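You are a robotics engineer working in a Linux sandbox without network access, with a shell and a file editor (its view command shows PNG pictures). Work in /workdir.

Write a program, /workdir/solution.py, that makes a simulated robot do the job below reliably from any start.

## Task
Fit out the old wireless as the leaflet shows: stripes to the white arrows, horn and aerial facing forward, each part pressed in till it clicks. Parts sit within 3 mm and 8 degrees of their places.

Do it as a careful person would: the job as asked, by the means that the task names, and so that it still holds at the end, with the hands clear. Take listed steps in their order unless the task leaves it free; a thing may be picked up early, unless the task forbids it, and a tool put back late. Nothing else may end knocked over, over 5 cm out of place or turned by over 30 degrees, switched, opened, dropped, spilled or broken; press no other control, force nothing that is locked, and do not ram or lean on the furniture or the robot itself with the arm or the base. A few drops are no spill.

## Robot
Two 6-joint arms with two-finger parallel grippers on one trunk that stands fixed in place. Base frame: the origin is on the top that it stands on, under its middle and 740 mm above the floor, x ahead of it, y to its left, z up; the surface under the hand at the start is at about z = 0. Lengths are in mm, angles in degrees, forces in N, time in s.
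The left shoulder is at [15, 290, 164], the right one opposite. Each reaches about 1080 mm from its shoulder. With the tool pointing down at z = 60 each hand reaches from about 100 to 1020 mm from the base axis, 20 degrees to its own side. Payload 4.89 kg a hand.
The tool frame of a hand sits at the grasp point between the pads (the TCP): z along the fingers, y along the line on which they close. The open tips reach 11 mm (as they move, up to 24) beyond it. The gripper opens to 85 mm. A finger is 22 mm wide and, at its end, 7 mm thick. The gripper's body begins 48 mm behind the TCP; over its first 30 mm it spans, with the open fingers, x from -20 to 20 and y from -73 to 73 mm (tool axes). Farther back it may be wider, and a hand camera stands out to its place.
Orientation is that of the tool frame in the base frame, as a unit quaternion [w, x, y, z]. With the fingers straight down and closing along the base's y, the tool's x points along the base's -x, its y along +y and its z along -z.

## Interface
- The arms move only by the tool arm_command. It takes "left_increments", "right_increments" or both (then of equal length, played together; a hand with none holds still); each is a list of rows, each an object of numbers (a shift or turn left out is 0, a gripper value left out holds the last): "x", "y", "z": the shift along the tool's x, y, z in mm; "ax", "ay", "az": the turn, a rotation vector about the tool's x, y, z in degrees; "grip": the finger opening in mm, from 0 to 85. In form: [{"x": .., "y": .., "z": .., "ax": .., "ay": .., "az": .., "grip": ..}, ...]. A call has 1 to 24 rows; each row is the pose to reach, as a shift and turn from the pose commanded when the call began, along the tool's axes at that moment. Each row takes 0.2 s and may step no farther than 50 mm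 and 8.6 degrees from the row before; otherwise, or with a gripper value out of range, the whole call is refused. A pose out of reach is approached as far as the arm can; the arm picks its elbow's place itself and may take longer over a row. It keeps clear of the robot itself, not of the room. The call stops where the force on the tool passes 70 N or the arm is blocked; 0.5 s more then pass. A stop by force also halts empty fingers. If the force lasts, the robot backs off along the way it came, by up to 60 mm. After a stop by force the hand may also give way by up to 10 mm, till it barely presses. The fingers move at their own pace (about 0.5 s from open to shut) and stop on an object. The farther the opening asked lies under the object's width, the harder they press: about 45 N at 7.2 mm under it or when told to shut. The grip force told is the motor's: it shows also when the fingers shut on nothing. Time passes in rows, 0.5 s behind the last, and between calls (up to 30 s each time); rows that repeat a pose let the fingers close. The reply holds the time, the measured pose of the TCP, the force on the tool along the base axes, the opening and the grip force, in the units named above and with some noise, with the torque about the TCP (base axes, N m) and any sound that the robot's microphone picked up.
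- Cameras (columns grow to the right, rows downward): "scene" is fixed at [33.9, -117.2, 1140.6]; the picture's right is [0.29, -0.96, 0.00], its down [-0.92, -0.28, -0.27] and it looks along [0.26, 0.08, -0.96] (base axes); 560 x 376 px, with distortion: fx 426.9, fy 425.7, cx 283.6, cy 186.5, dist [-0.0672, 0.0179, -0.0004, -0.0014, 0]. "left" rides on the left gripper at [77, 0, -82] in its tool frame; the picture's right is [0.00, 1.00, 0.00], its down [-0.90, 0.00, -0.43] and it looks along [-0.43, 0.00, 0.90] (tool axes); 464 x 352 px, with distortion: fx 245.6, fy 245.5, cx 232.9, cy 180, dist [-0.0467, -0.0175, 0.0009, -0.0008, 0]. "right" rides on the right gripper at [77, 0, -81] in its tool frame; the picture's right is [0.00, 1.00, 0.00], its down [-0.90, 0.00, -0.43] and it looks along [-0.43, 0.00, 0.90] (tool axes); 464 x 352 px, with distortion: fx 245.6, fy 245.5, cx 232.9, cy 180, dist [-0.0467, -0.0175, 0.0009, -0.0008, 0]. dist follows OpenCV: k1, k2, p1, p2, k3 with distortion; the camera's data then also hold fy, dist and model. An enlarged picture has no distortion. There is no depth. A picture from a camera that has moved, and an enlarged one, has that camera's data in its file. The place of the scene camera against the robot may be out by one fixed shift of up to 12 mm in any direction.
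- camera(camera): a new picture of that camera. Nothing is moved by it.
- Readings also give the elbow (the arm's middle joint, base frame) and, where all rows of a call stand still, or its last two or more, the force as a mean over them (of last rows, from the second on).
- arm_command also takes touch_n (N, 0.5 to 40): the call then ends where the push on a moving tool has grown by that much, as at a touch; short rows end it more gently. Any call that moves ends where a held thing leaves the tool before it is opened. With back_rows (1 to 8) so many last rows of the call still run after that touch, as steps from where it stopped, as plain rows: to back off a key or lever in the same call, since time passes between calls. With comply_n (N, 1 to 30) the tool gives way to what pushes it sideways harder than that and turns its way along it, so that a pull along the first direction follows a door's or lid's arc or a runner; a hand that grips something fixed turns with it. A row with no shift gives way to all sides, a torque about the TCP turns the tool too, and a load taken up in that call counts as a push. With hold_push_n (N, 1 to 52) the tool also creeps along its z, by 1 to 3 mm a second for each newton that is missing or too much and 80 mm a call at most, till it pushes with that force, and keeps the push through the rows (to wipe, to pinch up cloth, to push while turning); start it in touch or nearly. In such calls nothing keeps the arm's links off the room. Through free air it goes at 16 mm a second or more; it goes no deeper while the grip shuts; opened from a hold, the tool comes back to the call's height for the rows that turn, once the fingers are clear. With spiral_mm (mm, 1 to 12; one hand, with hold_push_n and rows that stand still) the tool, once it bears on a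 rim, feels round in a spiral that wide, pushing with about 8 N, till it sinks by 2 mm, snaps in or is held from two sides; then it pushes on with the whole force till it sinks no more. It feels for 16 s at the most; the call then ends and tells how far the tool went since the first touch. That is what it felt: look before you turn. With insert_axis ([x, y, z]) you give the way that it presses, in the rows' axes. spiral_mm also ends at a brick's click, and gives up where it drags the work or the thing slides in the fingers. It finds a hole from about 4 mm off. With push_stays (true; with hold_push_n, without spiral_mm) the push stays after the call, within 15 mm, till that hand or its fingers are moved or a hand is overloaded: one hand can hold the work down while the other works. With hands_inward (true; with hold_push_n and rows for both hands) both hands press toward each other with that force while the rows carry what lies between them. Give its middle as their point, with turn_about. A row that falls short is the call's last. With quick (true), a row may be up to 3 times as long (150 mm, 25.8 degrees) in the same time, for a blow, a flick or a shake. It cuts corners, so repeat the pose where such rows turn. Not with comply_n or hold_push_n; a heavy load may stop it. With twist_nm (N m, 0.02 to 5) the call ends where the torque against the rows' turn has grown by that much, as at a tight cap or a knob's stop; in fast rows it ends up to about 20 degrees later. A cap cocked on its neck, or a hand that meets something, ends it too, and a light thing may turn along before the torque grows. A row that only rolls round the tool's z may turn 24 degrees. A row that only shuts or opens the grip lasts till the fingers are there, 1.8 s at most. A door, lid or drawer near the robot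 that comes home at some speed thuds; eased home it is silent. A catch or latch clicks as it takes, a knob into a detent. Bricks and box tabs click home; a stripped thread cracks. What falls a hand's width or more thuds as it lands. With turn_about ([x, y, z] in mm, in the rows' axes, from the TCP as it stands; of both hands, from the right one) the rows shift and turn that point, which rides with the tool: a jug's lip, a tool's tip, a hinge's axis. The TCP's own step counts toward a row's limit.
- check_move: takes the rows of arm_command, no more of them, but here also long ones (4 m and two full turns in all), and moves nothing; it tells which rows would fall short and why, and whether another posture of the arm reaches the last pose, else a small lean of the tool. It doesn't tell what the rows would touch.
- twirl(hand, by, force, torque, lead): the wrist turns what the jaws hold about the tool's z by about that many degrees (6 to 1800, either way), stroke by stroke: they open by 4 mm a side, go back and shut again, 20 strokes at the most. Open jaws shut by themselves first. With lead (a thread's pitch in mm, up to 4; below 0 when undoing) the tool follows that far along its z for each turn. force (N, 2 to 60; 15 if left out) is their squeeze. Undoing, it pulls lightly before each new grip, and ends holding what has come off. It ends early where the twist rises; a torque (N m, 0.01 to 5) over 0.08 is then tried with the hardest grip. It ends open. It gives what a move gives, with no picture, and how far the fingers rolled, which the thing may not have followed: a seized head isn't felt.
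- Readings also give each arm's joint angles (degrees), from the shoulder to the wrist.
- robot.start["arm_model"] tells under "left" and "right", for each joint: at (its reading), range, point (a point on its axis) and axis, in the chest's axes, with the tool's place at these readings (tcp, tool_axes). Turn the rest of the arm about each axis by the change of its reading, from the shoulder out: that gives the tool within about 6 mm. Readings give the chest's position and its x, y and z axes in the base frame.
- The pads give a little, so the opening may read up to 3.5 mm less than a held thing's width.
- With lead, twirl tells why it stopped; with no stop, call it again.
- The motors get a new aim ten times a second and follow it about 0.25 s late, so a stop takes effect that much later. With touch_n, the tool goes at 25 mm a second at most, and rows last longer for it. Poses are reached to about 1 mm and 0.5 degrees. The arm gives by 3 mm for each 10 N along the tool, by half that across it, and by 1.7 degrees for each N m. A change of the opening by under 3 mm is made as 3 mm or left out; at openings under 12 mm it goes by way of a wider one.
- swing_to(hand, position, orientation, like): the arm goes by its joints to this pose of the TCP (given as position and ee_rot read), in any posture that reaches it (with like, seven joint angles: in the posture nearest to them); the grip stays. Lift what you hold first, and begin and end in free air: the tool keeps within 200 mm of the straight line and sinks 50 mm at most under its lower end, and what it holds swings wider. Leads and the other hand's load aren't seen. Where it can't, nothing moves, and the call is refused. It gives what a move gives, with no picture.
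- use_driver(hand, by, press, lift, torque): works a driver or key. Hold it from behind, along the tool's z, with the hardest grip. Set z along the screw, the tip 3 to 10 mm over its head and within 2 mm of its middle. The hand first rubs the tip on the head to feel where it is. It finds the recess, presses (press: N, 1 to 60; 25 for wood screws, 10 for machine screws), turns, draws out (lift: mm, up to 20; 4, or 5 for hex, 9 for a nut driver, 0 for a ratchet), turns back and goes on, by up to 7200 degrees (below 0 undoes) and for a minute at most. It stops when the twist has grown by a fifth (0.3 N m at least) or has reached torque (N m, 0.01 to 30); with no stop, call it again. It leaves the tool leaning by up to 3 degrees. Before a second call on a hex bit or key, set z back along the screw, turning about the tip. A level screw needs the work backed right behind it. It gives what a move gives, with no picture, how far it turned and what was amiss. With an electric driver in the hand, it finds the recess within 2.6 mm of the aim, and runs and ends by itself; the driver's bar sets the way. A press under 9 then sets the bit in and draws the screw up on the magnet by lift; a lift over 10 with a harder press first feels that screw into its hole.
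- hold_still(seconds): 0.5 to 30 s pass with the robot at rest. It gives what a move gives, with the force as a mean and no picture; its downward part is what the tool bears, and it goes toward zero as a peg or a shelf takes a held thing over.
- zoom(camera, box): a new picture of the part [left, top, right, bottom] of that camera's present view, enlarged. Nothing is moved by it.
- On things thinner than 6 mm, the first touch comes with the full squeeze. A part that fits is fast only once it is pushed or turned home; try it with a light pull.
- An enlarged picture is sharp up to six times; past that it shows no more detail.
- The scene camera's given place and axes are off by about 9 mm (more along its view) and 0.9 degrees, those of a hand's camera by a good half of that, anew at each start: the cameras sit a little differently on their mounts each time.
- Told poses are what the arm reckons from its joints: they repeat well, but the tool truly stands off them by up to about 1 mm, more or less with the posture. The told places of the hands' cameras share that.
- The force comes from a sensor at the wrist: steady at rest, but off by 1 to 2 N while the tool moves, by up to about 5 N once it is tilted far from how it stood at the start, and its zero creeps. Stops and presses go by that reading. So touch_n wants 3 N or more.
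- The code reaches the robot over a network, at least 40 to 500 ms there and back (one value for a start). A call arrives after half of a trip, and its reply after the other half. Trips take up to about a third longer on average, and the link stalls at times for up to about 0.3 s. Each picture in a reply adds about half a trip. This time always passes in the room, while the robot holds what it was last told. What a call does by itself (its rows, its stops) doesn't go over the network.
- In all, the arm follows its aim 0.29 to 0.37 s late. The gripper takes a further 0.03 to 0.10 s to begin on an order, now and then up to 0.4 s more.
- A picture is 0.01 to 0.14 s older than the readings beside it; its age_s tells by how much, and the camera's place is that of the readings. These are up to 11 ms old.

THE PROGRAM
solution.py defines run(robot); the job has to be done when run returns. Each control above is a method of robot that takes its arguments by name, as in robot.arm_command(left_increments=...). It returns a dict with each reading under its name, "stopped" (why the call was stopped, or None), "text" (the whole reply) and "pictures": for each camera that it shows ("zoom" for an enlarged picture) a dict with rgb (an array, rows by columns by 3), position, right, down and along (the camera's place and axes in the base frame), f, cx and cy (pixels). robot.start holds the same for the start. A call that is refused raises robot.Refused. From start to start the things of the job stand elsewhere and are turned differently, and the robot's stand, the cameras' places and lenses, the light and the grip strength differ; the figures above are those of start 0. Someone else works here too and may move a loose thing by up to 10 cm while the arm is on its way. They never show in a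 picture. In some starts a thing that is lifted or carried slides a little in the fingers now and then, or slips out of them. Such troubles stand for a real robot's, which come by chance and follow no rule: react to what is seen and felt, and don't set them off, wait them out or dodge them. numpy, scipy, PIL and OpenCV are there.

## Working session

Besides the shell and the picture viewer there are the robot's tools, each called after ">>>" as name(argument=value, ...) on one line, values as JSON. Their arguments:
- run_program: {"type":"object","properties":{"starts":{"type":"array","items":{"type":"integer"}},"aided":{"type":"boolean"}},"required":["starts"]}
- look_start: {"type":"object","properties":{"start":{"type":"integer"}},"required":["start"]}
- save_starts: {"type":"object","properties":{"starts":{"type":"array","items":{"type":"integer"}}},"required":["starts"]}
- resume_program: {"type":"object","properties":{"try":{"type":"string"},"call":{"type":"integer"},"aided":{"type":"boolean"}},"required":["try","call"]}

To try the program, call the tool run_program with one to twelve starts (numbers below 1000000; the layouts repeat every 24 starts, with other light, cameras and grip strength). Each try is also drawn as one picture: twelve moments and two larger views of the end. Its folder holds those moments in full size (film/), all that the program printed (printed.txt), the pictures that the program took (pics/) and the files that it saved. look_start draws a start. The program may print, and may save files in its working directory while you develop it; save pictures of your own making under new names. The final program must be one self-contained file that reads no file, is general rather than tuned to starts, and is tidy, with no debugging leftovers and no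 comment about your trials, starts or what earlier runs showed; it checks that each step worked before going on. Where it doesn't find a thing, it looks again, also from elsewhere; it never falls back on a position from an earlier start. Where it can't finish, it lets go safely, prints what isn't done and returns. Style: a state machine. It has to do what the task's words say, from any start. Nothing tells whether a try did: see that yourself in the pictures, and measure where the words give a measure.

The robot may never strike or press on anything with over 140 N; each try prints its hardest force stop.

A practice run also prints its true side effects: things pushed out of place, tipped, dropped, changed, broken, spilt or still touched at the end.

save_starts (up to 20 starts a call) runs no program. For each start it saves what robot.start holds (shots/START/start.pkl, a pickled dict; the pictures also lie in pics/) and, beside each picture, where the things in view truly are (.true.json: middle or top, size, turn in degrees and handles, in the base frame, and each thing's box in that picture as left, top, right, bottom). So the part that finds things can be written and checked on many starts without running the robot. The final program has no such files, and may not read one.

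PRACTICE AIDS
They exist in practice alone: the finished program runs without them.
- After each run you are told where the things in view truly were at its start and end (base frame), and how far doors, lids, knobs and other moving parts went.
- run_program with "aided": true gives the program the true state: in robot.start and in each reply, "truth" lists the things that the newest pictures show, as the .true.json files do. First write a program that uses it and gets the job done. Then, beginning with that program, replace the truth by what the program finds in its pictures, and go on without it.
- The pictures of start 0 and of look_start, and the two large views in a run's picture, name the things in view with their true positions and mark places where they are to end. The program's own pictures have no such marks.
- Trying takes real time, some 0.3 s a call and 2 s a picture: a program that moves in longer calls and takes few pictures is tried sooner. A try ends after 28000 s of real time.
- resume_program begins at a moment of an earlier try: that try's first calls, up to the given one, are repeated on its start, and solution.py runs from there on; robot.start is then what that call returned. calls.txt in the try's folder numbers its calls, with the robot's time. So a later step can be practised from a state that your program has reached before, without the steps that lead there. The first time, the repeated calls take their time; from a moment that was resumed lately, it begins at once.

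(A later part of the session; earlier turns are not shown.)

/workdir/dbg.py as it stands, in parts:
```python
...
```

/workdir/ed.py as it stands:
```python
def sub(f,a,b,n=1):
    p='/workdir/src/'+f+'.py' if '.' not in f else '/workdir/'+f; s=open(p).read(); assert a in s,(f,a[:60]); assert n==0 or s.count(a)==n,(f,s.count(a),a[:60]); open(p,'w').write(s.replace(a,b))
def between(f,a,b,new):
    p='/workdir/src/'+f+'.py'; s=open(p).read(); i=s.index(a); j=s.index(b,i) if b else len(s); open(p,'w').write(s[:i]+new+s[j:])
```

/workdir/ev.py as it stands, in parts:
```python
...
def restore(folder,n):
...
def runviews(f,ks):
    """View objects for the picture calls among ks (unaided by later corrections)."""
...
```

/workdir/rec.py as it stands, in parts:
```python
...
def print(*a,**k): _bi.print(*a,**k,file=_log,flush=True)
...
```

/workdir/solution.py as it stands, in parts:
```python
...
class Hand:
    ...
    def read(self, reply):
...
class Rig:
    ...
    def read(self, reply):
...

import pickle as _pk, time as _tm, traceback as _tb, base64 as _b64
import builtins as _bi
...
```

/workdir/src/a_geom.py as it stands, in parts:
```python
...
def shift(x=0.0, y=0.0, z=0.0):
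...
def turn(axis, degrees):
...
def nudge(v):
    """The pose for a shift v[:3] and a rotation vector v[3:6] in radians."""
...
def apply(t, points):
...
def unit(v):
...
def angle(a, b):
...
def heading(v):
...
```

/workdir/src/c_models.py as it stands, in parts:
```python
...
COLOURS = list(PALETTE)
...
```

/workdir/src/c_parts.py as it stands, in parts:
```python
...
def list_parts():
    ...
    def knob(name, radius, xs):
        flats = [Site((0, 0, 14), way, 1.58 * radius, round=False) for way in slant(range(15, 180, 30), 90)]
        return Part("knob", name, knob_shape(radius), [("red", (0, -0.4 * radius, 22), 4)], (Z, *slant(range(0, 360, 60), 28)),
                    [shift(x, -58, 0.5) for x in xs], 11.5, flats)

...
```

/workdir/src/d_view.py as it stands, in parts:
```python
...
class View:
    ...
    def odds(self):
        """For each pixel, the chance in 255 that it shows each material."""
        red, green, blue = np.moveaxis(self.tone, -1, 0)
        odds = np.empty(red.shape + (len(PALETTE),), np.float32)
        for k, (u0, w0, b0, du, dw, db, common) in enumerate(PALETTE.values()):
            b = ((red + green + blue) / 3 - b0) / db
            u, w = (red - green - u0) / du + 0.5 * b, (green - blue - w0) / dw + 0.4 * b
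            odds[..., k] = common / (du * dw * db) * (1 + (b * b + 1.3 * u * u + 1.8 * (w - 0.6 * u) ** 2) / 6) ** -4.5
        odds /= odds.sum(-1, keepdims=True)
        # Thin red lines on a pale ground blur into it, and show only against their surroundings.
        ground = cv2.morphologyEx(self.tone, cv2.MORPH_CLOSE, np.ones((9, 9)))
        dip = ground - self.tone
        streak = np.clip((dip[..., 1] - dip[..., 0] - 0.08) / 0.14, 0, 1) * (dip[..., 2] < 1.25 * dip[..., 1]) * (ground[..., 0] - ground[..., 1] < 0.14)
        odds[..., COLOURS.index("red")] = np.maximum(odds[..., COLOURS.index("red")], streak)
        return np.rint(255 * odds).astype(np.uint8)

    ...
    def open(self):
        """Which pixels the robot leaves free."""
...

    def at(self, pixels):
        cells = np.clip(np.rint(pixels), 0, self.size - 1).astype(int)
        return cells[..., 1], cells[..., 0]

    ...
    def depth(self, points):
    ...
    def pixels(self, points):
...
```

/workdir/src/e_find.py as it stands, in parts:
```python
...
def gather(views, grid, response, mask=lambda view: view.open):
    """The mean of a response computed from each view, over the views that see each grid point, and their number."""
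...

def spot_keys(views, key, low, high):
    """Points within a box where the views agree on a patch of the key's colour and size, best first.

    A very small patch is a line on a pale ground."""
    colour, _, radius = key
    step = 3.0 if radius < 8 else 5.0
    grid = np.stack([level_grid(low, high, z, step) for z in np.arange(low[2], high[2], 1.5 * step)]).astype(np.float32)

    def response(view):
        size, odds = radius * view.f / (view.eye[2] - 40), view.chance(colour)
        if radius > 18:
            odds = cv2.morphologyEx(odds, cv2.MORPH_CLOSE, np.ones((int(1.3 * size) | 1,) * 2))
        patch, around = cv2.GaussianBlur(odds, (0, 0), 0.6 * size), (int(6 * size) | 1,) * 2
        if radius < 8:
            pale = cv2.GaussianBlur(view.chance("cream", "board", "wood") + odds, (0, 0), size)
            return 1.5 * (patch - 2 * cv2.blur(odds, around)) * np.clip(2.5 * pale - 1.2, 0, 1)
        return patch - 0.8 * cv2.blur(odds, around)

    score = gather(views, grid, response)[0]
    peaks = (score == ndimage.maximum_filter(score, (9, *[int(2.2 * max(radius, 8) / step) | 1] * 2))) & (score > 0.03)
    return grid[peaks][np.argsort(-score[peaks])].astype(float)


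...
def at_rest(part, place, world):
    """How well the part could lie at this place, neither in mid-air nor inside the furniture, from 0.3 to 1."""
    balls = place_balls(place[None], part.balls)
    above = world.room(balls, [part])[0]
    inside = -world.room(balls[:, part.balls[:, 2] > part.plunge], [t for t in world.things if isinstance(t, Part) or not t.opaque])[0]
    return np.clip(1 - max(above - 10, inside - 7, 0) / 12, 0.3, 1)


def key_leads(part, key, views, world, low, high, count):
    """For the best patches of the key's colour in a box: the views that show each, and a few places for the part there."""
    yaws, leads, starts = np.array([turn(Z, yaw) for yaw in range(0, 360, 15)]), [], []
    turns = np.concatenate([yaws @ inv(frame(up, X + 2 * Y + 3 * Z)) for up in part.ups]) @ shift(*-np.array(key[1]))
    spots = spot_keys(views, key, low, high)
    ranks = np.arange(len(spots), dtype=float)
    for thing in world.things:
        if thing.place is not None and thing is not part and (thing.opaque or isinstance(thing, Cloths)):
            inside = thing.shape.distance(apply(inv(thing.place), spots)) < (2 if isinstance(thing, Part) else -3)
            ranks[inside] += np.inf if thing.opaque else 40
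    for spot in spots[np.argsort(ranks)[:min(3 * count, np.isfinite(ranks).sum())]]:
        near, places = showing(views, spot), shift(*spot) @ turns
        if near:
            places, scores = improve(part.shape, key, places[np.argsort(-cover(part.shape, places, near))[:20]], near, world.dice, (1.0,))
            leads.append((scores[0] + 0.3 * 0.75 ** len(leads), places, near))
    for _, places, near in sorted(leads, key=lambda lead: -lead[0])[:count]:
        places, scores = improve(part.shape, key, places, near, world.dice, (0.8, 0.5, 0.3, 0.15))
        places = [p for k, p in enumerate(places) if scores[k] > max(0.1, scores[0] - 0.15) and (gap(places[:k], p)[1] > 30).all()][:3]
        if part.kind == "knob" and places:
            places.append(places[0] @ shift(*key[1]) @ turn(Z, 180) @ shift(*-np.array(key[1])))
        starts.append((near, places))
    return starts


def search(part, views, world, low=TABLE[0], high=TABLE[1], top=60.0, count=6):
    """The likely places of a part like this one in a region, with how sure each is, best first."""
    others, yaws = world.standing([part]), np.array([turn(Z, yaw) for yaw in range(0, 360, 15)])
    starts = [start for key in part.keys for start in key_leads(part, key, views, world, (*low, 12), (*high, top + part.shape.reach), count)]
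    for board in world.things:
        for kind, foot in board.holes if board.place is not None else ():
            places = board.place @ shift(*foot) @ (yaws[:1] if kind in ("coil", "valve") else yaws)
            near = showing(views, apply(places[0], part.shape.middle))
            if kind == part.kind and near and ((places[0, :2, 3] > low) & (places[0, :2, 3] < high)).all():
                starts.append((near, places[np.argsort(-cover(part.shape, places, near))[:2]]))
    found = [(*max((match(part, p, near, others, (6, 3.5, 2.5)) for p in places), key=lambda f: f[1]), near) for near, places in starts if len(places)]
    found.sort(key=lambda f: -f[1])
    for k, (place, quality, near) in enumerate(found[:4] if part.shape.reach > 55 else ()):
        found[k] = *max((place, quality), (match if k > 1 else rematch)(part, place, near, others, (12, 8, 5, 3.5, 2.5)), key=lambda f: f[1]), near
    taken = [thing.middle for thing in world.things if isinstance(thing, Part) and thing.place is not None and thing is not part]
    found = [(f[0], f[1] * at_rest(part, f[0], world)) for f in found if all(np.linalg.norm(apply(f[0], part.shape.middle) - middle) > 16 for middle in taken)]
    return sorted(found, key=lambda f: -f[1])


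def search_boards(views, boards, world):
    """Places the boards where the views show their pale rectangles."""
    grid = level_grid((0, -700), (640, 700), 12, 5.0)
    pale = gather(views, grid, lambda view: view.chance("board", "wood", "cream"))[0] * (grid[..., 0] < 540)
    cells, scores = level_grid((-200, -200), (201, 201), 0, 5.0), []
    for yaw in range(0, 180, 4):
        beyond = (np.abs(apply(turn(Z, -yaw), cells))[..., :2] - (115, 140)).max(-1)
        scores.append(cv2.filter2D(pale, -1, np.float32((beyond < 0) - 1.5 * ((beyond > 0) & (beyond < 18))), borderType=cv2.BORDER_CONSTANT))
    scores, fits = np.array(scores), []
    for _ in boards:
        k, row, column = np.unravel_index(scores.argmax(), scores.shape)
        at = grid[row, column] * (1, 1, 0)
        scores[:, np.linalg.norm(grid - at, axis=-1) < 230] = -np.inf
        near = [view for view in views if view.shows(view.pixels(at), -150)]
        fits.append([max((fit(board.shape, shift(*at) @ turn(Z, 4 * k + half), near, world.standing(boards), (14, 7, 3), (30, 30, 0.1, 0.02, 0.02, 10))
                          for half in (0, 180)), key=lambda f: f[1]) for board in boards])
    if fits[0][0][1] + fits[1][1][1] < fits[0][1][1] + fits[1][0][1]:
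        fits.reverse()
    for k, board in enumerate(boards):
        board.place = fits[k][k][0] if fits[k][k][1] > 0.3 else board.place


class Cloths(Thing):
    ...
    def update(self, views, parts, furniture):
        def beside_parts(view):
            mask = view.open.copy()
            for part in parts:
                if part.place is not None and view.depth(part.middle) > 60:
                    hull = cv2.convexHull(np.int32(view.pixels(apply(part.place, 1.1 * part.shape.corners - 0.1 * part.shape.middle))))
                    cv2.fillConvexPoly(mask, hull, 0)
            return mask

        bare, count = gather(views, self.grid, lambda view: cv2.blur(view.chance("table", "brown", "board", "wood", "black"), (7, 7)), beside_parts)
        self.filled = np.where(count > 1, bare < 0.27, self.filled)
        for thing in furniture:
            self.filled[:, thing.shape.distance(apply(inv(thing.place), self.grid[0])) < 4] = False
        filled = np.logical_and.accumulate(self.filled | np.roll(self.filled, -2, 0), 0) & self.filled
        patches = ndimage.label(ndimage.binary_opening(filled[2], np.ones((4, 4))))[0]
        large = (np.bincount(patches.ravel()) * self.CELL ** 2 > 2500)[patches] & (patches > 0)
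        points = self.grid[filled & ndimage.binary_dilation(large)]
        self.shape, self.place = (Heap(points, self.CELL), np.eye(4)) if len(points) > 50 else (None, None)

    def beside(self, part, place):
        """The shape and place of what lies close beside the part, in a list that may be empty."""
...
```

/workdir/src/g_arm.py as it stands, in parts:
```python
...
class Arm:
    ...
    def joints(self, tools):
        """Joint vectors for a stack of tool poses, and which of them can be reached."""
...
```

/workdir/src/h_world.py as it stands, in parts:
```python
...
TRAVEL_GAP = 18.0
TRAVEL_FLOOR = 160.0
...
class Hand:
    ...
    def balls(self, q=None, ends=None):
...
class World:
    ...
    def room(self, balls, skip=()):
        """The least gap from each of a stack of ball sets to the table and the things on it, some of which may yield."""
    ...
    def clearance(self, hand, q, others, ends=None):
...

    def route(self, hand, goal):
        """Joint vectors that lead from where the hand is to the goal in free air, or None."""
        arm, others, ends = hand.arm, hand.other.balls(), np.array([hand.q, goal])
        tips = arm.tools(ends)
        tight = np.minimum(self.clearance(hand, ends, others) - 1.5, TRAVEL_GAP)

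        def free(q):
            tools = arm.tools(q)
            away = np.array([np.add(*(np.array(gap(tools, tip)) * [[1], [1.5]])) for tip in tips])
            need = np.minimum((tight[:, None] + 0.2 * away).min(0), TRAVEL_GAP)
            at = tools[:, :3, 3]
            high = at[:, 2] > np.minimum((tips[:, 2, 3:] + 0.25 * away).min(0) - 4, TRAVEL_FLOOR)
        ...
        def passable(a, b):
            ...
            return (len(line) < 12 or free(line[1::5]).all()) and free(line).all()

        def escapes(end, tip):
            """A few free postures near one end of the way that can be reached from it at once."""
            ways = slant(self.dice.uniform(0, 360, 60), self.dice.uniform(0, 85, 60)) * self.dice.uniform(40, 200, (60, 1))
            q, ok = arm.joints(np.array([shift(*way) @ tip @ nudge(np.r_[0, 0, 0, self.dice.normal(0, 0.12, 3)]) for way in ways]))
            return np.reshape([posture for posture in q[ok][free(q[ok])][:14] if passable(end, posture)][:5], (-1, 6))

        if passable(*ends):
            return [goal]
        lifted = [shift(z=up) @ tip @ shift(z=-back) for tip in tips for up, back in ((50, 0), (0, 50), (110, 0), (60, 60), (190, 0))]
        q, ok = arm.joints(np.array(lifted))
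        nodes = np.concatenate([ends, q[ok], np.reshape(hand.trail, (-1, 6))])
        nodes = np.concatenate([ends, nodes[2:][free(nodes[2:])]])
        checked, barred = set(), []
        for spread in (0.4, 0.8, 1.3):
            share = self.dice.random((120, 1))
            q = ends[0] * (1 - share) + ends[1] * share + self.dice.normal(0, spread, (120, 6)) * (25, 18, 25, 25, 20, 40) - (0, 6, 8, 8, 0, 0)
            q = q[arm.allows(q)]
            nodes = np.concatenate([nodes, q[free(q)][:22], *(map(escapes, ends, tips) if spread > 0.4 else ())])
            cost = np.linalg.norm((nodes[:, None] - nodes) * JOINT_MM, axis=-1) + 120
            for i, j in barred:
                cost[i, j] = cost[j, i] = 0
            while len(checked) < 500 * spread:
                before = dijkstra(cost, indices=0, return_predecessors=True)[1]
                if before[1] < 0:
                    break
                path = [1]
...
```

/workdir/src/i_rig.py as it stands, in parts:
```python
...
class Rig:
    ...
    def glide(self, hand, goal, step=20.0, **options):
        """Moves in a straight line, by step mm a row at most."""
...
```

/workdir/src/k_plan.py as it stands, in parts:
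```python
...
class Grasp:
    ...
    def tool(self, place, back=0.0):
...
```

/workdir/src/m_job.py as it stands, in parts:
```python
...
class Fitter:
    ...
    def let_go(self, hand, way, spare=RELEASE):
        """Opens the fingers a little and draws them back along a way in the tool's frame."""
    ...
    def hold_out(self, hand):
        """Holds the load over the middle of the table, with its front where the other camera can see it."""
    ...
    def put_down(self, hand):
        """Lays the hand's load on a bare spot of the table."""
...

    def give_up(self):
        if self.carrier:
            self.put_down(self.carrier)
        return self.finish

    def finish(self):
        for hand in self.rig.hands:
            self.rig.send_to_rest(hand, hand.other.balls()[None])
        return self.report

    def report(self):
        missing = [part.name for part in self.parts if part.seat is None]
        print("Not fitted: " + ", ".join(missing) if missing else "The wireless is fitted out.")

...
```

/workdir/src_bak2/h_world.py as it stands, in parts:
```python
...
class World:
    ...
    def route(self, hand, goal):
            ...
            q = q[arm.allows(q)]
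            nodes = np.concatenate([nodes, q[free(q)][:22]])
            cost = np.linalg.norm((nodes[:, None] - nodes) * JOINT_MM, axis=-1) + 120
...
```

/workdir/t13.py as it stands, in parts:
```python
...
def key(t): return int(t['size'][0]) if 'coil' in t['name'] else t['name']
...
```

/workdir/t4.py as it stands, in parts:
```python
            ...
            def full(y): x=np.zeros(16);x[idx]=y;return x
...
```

```bash
cd /workdir && export OMP_NUM_THREADS=1 OPENBLAS_NUM_THREADS=1; cat > x1.py <<'E'
from ed import *
sub('h_world','''    def route(self, hand, goal):
        """Joint vectors that lead from where the hand is to the goal in free air, or None."""
        arm, others, ends = hand.arm, hand.other.balls(), np.array([hand.q, goal])
''','''    def way_out(self, hand, start):
        """A chain of postures that leads by small steps from a tight spot into free air; failing that, the spot alone."""
        arm, others, chains = hand.arm, hand.other.balls(), [[start]]
        gaps, tips = self.clearance(hand, start, others), arm.tools(start)[:, :3, 3]
        least, origin = min(gaps[0] - 1.5, 4), tips[0]
        while len(chains[0]) < 24:
            if gaps[0] > TRAVEL_GAP + 2 and tips[0, 2] > TRAVEL_FLOOR:
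                return chains[0]
            before = np.repeat([chain[-1] for chain in chains], 30, 0)
            steps = np.c_[18 * unit(self.dice.normal(0, 1, (len(before), 3))), self.dice.normal(0, 0.04, (len(before), 3))]
            tools = arm.tools(before) @ np.array([nudge(step) for step in steps])
            q, ok = arm.joints(tools)
            gaps, tips = np.minimum(self.clearance(hand, q, others), self.clearance(hand, (q + before) / 2, others)), tools[:, :3, 3]
            worth = np.minimum(gaps, TRAVEL_GAP + 4) + 0.1 * np.minimum(tips[:, 2], 2 * TRAVEL_FLOOR) + 0.08 * np.linalg.norm(tips - origin, axis=1)
            best = [k for k in np.argsort(-worth) if ok[k] and gaps[k] > least and np.abs(q[k] - before[k]).max() < 15][:6]
            if not best:
                break
            chains, gaps, tips = [chains[k // 30] + [q[k]] for k in best], gaps[best], tips[best]
        return [start]

    def route(self, hand, goal):
        """Joint vectors that lead from where the hand is to the goal, or None."""
        path = self.connect(hand, np.array([hand.q, goal]))
        if not path:
            out, into = self.way_out(hand, hand.q), self.way_out(hand, goal)[::-1]
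            between = len(out + into) > 2 and self.connect(hand, np.array([out[-1], into[0]]))
            path = out[1:] + between + into[1:] if between else None
        return path

    def connect(self, hand, ends):
        """Joint vectors that lead through free air from one of two postures to the other, or None."""
        arm, others = hand.arm, hand.other.balls()
''')
between('h_world','        def escapes(end, tip):','        if passable(*ends):','')
sub('h_world','            return [goal]\n','            return [ends[1]]\n')
sub('h_world','q[free(q)][:22], *(map(escapes, ends, tips) if spread > 0.4 else ())])','q[free(q)][:22]])')
between('m_job','    def give_up(self):','    def finish(self):','''    def give_up(self):
        """Lays down what is held, at worst straight below."""
        hand = self.carrier
        if hand:
            try:
                self.put_down(hand)
            except Setback:
                self.rig.glide(hand, shift(z=-hand.tool[2, 3]) @ hand.tool, 4, touch_n=4)
                hand.load = None
                self.let_go(hand, -Z, 11)
        return self.finish

''')
# finder
sub('d_view','''        odds[..., COLOURS.index("red")] = np.maximum(odds[..., COLOURS.index("red")], streak)
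''','''        glare = np.clip((self.rgb.min(-1) - 200.0) / 30, 0, 1) * (self.rgb.max(-1) > 247)
        for colour, least in (("red", streak), ("cream", glare)):
            odds[..., COLOURS.index(colour)] = np.maximum(odds[..., COLOURS.index(colour)], least)
''')
sub('d_view','''    def at(self, pixels):''','''    def beside(self, things):
        """Which pixels the robot and these things leave free."""
        mask = self.open.copy()
        for thing in things:
            if thing.place is not None and self.depth(thing.middle) > 60:
                corners = apply(thing.place, 1.1 * thing.shape.corners - 0.1 * thing.shape.middle)
                cv2.fillConvexPoly(mask, cv2.convexHull(np.int32(self.pixels(corners[self.depth(corners) > 20]))), 0)
        return mask

    def at(self, pixels):''')
between('e_find','        def beside_parts(view):','        bare, count','')
sub('e_find','(7, 7)), beside_parts)','(7, 7)), lambda view: view.beside(parts))')
sub('e_find','''def spot_keys(views, key, low, high):
    """Points within a box where the views agree on a patch of the key's colour and size, best first.

    A very small patch is a line on a pale ground."""''','''def spot_keys(views, key, low, high, known):
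    """Points within a box where the views agree on a patch of the key's colour and size, best first.

    A very small patch is a line on a pale ground. What shows where known things are counts for little."""''')
sub('e_find','score = gather(views, grid, response)[0]','score = gather(views, grid, response, lambda view: 0.2 * view.open + 0.8 * view.beside(known))[0]')
sub('e_find','''    spots = spot_keys(views, key, low, high)
''','''    spots = spot_keys(views, key, low, high, [t for t in world.things if t is not part and (isinstance(t, Part) or t.name == "leaflet")])
    spots = spots[world.room(np.c_[spots, np.full(len(spots), 2 * part.shape.reach)][:, None]) < 0]
''')
sub('e_find','''    """How well the part could lie at this place, neither in mid-air nor inside the furniture, from 0.3 to 1."""
''','''    """How well the part could lie at this place, neither in mid-air nor inside the furniture nor in another's stead, up to 1."""
    middles = [thing.middle for thing in world.things if isinstance(thing, Part) and thing.place is not None and thing is not part]
    if any(np.linalg.norm(apply(place, part.shape.middle) - middle) < 16 for middle in middles):
        return 0.0
''')
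between('e_find','    taken = [thing.middle for','def search_boards','''    return sorted(((place, quality * at_rest(part, place, world)) for place, quality, _ in found), key=lambda f: -f[1])


''')
sub('c_parts','[("red", (0, -0.4 * radius, 22), 4)], (Z,','[("red", (0, -0.4 * radius, 22), 4), ("cream", (0, 0, 19), 0.8 * radius)], (Z,')
sub('e_find','places[0] @ shift(*key[1]) @ turn(Z, 180) @ shift(*-np.array(key[1])))','places[0] @ shift(*key[1]) @ turn(Z, 180) @ shift(*-np.array(key[1])))')
E
python x1.py; cat t19.py; cat > t50.py <<'E'
from dbg import *
import time
F=ev.restore('runs/017_start7',305); h=F.carrier; W=F.world
for k in range(6):
    t=time.time(); c=W.way_out(h,h.q); print(len(c),h.arm.tools(c[-1])[0,:3,3].round(),W.clearance(h,np.array(c),h.other.balls()).round(),round(time.time()-t,1))
t=time.time(); F.hold_out(h); print(h.tool[:3,3],time.time()-t)
E
python t50.py
```

```text
from dev import *
from t13 import key
from t18 import NM,LAB
def test(st):
    D=data(st); V=[unpack(v) for v in D['survey']]; W=World([]); B=list_boards(); P=list_parts(); o=[]; K=Cloths()
    W.things=[Thing('set',set_shape(),D['set']),Thing('leaflet',leaflet_shape(245),shift(y=[t for t in D['truth'] if t['name']=='leaflet'][0]['centre'][1]))]+B+P
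    t0=time.time(); search_boards(V,B,W)
    for p in sorted(P,key=lambda p:('horn','aerial','coil','valve','knob').index(p.kind)-.5*(p.name=='output valve')):
        if p.name in('horn','large knob'): K.update(V,P,W.things[:4]); W.things.append(K)
        F=search(p,V,W); F=F if F and F[0][1]>.35 else search(p,V,W,count=16); tr=[(T,t) for (t,vs),(T,q) in zip(D['close'],LAB[st]) if NM[key(t)]==p.name]; r=''
        for i,(T,q) in enumerate(F[:4]):
            c=apply(T,p.shape.middle); d=[np.linalg.norm(c-t['centre']) for _,t in tr]; k=np.argmin(d); a=angle(T[:3,2],tr[k][0][:3,2]) if p.kind!='knob' else gap(T,tr[k][0])[1]
            if d[k]<14:
                p.place=T; r+=f"{q:.2f}({d[k]:.0f},{a:.0f})"; break
            r+=f'{q:.2f}X '
        if 'X' in r or q<.45 or d[k]>4 or a>10: o.append(p.name[:3]+' '+r)
    return f"{st} {time.time()-t0:.0f}s "+' | '.join(o)
if __name__=='__main__':
    from multiprocessing import Pool
    for r in Pool(2).imap(test,list(map(int,sys.argv[1:]))): print(r,flush=True)
8 [ 99. 281. 160.] [10. 16. 17. 22. 23. 22. 24. 24.] 3.1
9 [113. 239. 174.] [10. 15. 23. 24. 23. 22. 24. 24. 24.] 1.2
8 [101. 276. 167.] [10. 17. 17. 24. 24. 24. 24. 24.] 1.2
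9 [122. 244. 165.] [10.  7. 14. 22. 24. 24. 23. 24. 24.] 1.3
9 [ 88. 259. 172.] [10. 14. 20. 24. 24. 24. 24. 24. 24.] 1.3
9 [158. 221. 170.] [10. 12. 16. 24. 24. 24. 24. 24. 24.] 1.2
[449.59  89.52 300.35] 3.6048550605773926
```

```bash
cd /workdir && export OMP_NUM_THREADS=1 OPENBLAS_NUM_THREADS=1; cat > t49.py <<'E'
from dev import *
import ev,time
f='runs/017_start3'
F=ev.restore(f,601); part=[p for p in F.parts if p.name=='small knob' and p.seat is None][0]; part.place=None
for ks,top,count in ((range(24,83),60,6),(range(625,686),130,16)):
    V=ev.runviews(f,ks); t=time.time(); print([(apply(p,part.shape.middle).round().tolist(),round(angle(p[:3,2],Z)),round(heading(p[:3,0])),round(float(q),2)) for p,q in search(part,V,F.world,top=top,count=count)[:4]],time.time()-t)
E
python t49.py; timeout 560 python t19.py 0 1 2 3 4 5 6 7 8 9 10 11
```

```text
[([433.0, -146.0, 18.0], 34, 8, 0.76), ([433.0, -146.0, 18.0], 34, 9, 0.75), ([207.0, -214.0, 23.0], 0, 174, 0.69), ([269.0, -315.0, 31.0], 33, 78, 0.36)] 11.20469355583191
[([433.0, -146.0, 18.0], 34, 8, 0.7), ([433.0, -146.0, 18.0], 34, 8, 0.69), ([466.0, -187.0, 28.0], 86, -88, 0.28), ([224.0, 490.0, 11.0], 50, -72, 0.27)] 15.066575765609741
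0 53s 
1 52s gre 0.44(2,0)
2 52s yel 0.36(0,1) | gre 0.42(2,0)
3 58s hor 0.55(7,8)
4 43s yel 0.40(1,2)
5 54s red 0.56(5,23) | rad 0.37X 0.37X 0.34X 0.26X 
6 42s yel 0.36(1,1) | rad 0.48(8,9)
7 44s yel 0.37(0,1) | rad 0.63(1,25)
8 50s 
9 72s yel 0.39(1,1) | out 0.36X 0.20(12,74) | rad 0.38(5,118) | rad 0.38(2,162) | rad 0.36X 0.31X 0.30X 0.24X 
10 59s yel 0.40(1,1) | rad 0.33X 0.32X 0.27X 0.26X 
11 58s rad 0.57(2,11)
```

```bash
cd /workdir && export OMP_NUM_THREADS=1 OPENBLAS_NUM_THREADS=1; head -12 dev.py; mkdir -p old/src; python - <<'E'
s=open('/workdir/runs/017_start3/solution.py').read(); s=s[:s.index('import pickle as _pk')]; open('/workdir/old/src/all.py','w').write(s)
E
```

```text
import glob,pickle,sys,os,time
HERE=os.path.dirname(os.path.abspath(__file__))
for _f in sorted(glob.glob(HERE+'/src/*.py')): exec(compile(open(_f).read(),_f,'exec'))
from mont import mont
np.set_printoptions(suppress=True,precision=2,linewidth=160)
def draw(view,things,scale=2,crop=None,colour=(0,255,0),blockers=()):
    im=cv2.resize(view.rgb,None,fx=scale,fy=scale,interpolation=cv2.INTER_CUBIC); all_=[]
    for shape,place in things:
        o=outline(view,shape,place,blockers); uv=view.pixels(o[0])
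        for u in (uv+.5)*scale-.5: cv2.circle(im,tuple(np.rint(u).astype(int).tolist()),1,colour,-1)
        all_.append(view.pixels(apply(place,shape.corners)))
    if crop:
```

```bash
cd /workdir && export OMP_NUM_THREADS=1 OPENBLAS_NUM_THREADS=1; sed -i "s#sorted(glob.glob(HERE+'/src/\*.py'))#sorted(glob.glob(HERE+os.environ.get('SRC','/src')+'/*.py'))#" dev.py; SRC=/old/src timeout 560 python t19.py 3 5 7 9 10 6
```

```text
3 51s hor 0.55(6,8)
5 49s 
7 43s yel 0.39(1,2) | rad 0.63(1,25)
9 56s yel 0.37(1,1) | out 0.38X 0.36X 0.27X 0.23X  | rad 0.38(2,161) | rad 0.39X 0.31(6,118) | rad 0.45(2,14)
10 43s yel 0.39(1,1) | rad 0.45X 0.27X 0.19X 0.18X  | sma 0.09X 0.06X 0.00X 0.00X 
6 39s yel 0.38(1,3)
```

```bash
cd /workdir && grep -v "check q\|set True\|height\|last look\|heard: snap" runs/017_start0/log.txt | sed -n '14,125p' | cut -c1-135
```

```text
   [82] find radio valve [232. 434.  26.]
   [82] find radio valve [476. 287.  20.]
   [88] study radio valve q0.52 at [388. 435.  24.] err[ 0.4 -2.2 -3.4] tilt 95/86 yaw 13/-26
   [88] find radio valve [388. 435.  24.]
[88 249s] EXAMINE radio valve
   [94] study radio valve q0.64 at [232. 433.  26.] err[ 0.  -0.  -0.7] tilt 85/86 yaw 115/101
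   [95] stripe doubt 0 views 3 elev 7
[95 265s] PICK left site 0 depth 17 cost 4.4 lean 42 open 48 w 85.0
   [103] track 1v q0.45 doubt 15 d[ 0.1 -0.4  0.3] r[-0.7  0.6 -0. ] err[-0.4 -0.3 -1.3] tilt 85/86 yaw 88/100
[103 289s] HAND_OVER right site 0 depth 10 cost 0.9 lean 0 open 46 w 34.4
   [110] track 2v q0.45 doubt 15 d[-0.7 -0.1 -1. ] r[ 0.6  0.8 -0.1] err[-1.4 -1.  -0.7] tilt 37/38 yaw 38/41
   [116] track 1v q0.44 doubt 15 d[ 0.5 -0.3 -0.3] r[ 0.1 -1.4 -0. ] err[-0.1 -0.7  0.3] tilt 38/38 yaw 38/41
[116 320s] CARRY right site 0 depth 11 cost 0.2 lean 1 open 40 w 33.9
   [125] track 2v q0.55 doubt 0 d[ 0.2  0.4 -0.5] r[-0.6 -0.1  2.7] err[-0.3  0.1  0.4] tilt 1/1 yaw 84/83
[125 334s] PRESS 
     [129] stop:  touch [[0.4, 0.3, -2.7]]
[134 353s] EXAMINE radio valve
   [140] study radio valve q0.62 at [477. 288.  20.] err[-0.6  0.3 -1.6] tilt 103/102 yaw -39/59
   [145] stripe doubt 180 views 5 elev -69
[145 373s] PICK right site 2 depth 16 cost 3.5 lean 2 open 39 w 39.7
   [154] track 1v q0.47 doubt 180 d[-0.   0.6  0.4] r[-0.3  0.3 -0. ] err[ 0.4 -0.7 -0.3] tilt 102/102 yaw 71/60
[154 401s] SCRUTINISE 
   [161] track 2v q0.65 doubt 180 d[0.2 0.1 0. ] r[-0.3  0.7 -0. ] err[-0.7 -0.4 -0.2] tilt 123/123 yaw 59/-9
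   [168] stripe doubt 0 views 5 elev -38
[168 432s] HAND_OVER left site 0 depth 5 cost 0.5 lean 8 open 46 w 25.6
   [174] track 2v q0.52 doubt 0 d[-0.   0.1  0.7] r[ 0.6 -0.4  0.2] err[-1.5  1.7  1.9] tilt 46/46 yaw -95/-96
   [180] track 1v q0.44 doubt 15 d[ 0.  -0.7 -2.1] r[-0.1  0.5 -0. ] err[-1.5 -0.4  0.6] tilt 45/46 yaw -95/-96
[180 458s] CARRY left site 0 depth 8 cost 0.8 lean 7 open 40 w 34.4
   [190] track 2v q0.51 doubt 0 d[ 0.2  0.3 -0.1] r[-0.2 -1.1  0.2] err[ 0.4 -0.4  0.4] tilt 1/1 yaw 81/81
[190 478s] PRESS 
     [192] stop:  touch [[0.7, 0.7, -0.4]]
     [193] the left tool went since the first touch: [0.5, -0.3, -2.9]
[199 511s] EXAMINE radio valve
   [204] study radio valve q0.50 at [389. 435.  24.] err[ 0.9 -2.  -3.3] tilt 95/86 yaw 12/-26
   [208] stripe doubt 0 views 4 elev 15
[208 532s] PUSH 
radio valve: it had to be pushed clear first
[215 551s] RECOVER 
[216 553s] REVIEW 
[223 568s] EXAMINE radio valve
   [227] study radio valve q0.51 at [389. 416.  24.] err[ 0.  -0.5 -3.3] tilt 90/86 yaw 0/-25
   [229] stripe doubt 0 views 3 elev 11
[229 579s] PUSH 
radio valve: it had to be pushed clear first
[236 599s] RECOVER 
[237 601s] REVIEW 
[243 611s] EXAMINE radio valve
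   [247] study radio valve q0.61 at [391. 399.  26.] err[ 0.4 -0.5 -1.9] tilt 88/86 yaw -8/-72
   [252] stripe doubt 0 views 5 elev 5
[252 632s] PUSH 
[252 632s] MAKE_ROOM 
radio valve: the fingers have no room round it
[252 632s] RECOVER 
[253 642s] EXAMINE radio valve
   [257] study radio valve q0.50 at [392. 399.  24.] err[ 0.7 -0.7 -4.4] tilt 91/86 yaw 12/-72
   [264] stripe doubt 180 views 5 elev -49
[264 670s] PUSH 
[264 670s] MAKE_ROOM 
radio valve: the fingers have no room round it
[264 670s] RECOVER 
[265 679s] EXAMINE radio valve
   [269] study radio valve q0.61 at [392. 399.  25.] err[ 0.5 -1.1 -3. ] tilt 87/86 yaw -179/-72
   [274] stripe doubt 0 views 5 elev 6
[274 696s] PUSH 
[274 696s] MAKE_ROOM 
radio valve: the fingers have no room round it
[274 696s] RECOVER 
[275 705s] EXAMINE radio valve
   [279] study radio valve q0.48 at [392. 399.  23.] err[ 1.  -1.2 -5.5] tilt 92/86 yaw 20/-72
   [286] stripe doubt 180 views 5 elev -46
[286 730s] PUSH 
radio valve: it had to be pushed clear first
[293 747s] RECOVER 
[294 748s] REVIEW 
[300 761s] EXAMINE radio valve
   [304] study radio valve q0.58 at [391. 382.  24.] err[ 0.  -0.  -4.1] tilt 89/86 yaw -176/-155
   [310] stripe doubt 0 views 5 elev -3
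[310 784s] PUSH 
     [316] stop:  touch [[0.2, -0.6, -0.2]]
radio valve: it had to be pushed clear first
[318 807s] RECOVER 
[319 808s] REVIEW 
   [330] study radio valve q0.57 at [394. 366.  24.] err[ 0.2 -1.9 -3.2] tilt 89/86 yaw -45/-151
   [330] find radio valve [394. 366.  24.]
[330 833s] EXAMINE radio valve
   [334] study radio valve q0.47 at [394. 365.  20.] err[ 0.3 -3.4 -6.9] tilt 95/86 yaw 80/-151
   [341] stripe doubt 180 views 5 elev -36
[341 858s] PUSH 
[341 858s] MAKE_ROOM 
radio valve: the fingers have no room round it
[341 858s] RECOVER 
[342 867s] EXAMINE radio valve
   [350] study radio valve q0.56 at [395. 368.  23.] err[ 0.9  0.1 -4.1] tilt 89/86 yaw -178/-151
   [359] stripe doubt 180 views 5 elev -42
[359 907s] PUSH 
     [368] stop:  touch [[0.5, -1.0, -0.2]]
radio valve: it had to be pushed clear first
[370 938s] RECOVER 
[371 939s] REVIEW 
[378 954s] EXAMINE radio valve
   [382] study radio valve q0.62 at [397. 358.  28.] err[-0.1 -1.2 -3.3] tilt 97/93 yaw -166/99
   [384] stripe doubt 0 views 3 elev 3
[384 965s] PICK right site 2 depth 20 cost 7.8 lean 21 open 32 w 34.7
     [391] stop:  touch [[1.0, 0.1, 1.5]]
   [394] track 1v q0.41 doubt 15 d[ 0.8 -0.2  0.4] r[0.5 0.5 0. ] err[ 0.5  0.  -1.7] tilt 95/93 yaw 67/94
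[394 991s] HAND_OVER left site 0 depth 5 cost 0.5 lean 8 open 46 w 25.6
   [400] track 2v q0.50 doubt 15 d[ 0.6 -0.  -0.6] r[-0.   1.6 -0.1] err[ 0.6 -0.2 -0.8] tilt 80/80 yaw -90/-93
   [406] track 1v q0.51 doubt 15 d[0.1 0.2 0.1] r[-0.2 -0.4 -0.1] err[ 0.1 -0.9 -0. ] tilt 80/80 yaw -89/-93
[406 1014s] CARRY left site 0 depth 6 cost 0.5 lean 8 open 40 w 33.9
   [415] track 2v q0.51 doubt 0 d[ 0.2 -0.3 -0.5] r[ 0.5 -0.  -2.3] err[-0.9  0.1  0.1] tilt 1/0 yaw 79/79
[415 1032s] PRESS 
     [417] stop:  touch [[-0.3, -0.1, -0.3]]
```

```bash
cd /workdir; wc -l src/*.py; ls runs | tail -20
```

```text
    92 src/a_geom.py
   172 src/b_shape.py
    86 src/c_models.py
    87 src/c_parts.py
   136 src/d_view.py
   255 src/e_find.py
    68 src/e_fit.py
   114 src/f_set.py
   118 src/g_arm.py
   185 src/h_world.py
   188 src/i_rig.py
    58 src/j_calib.py
   290 src/k_plan.py
   200 src/l_sight.py
   451 src/m_job.py
  2500 total
016_start0
016_start1
016_start10
016_start11
016_start2
016_start3
016_start4
016_start5
016_start6
016_start7
016_start8
016_start9
017_start0
017_start1
017_start10
017_start3
017_start5
017_start6
017_start7
017_start8
```

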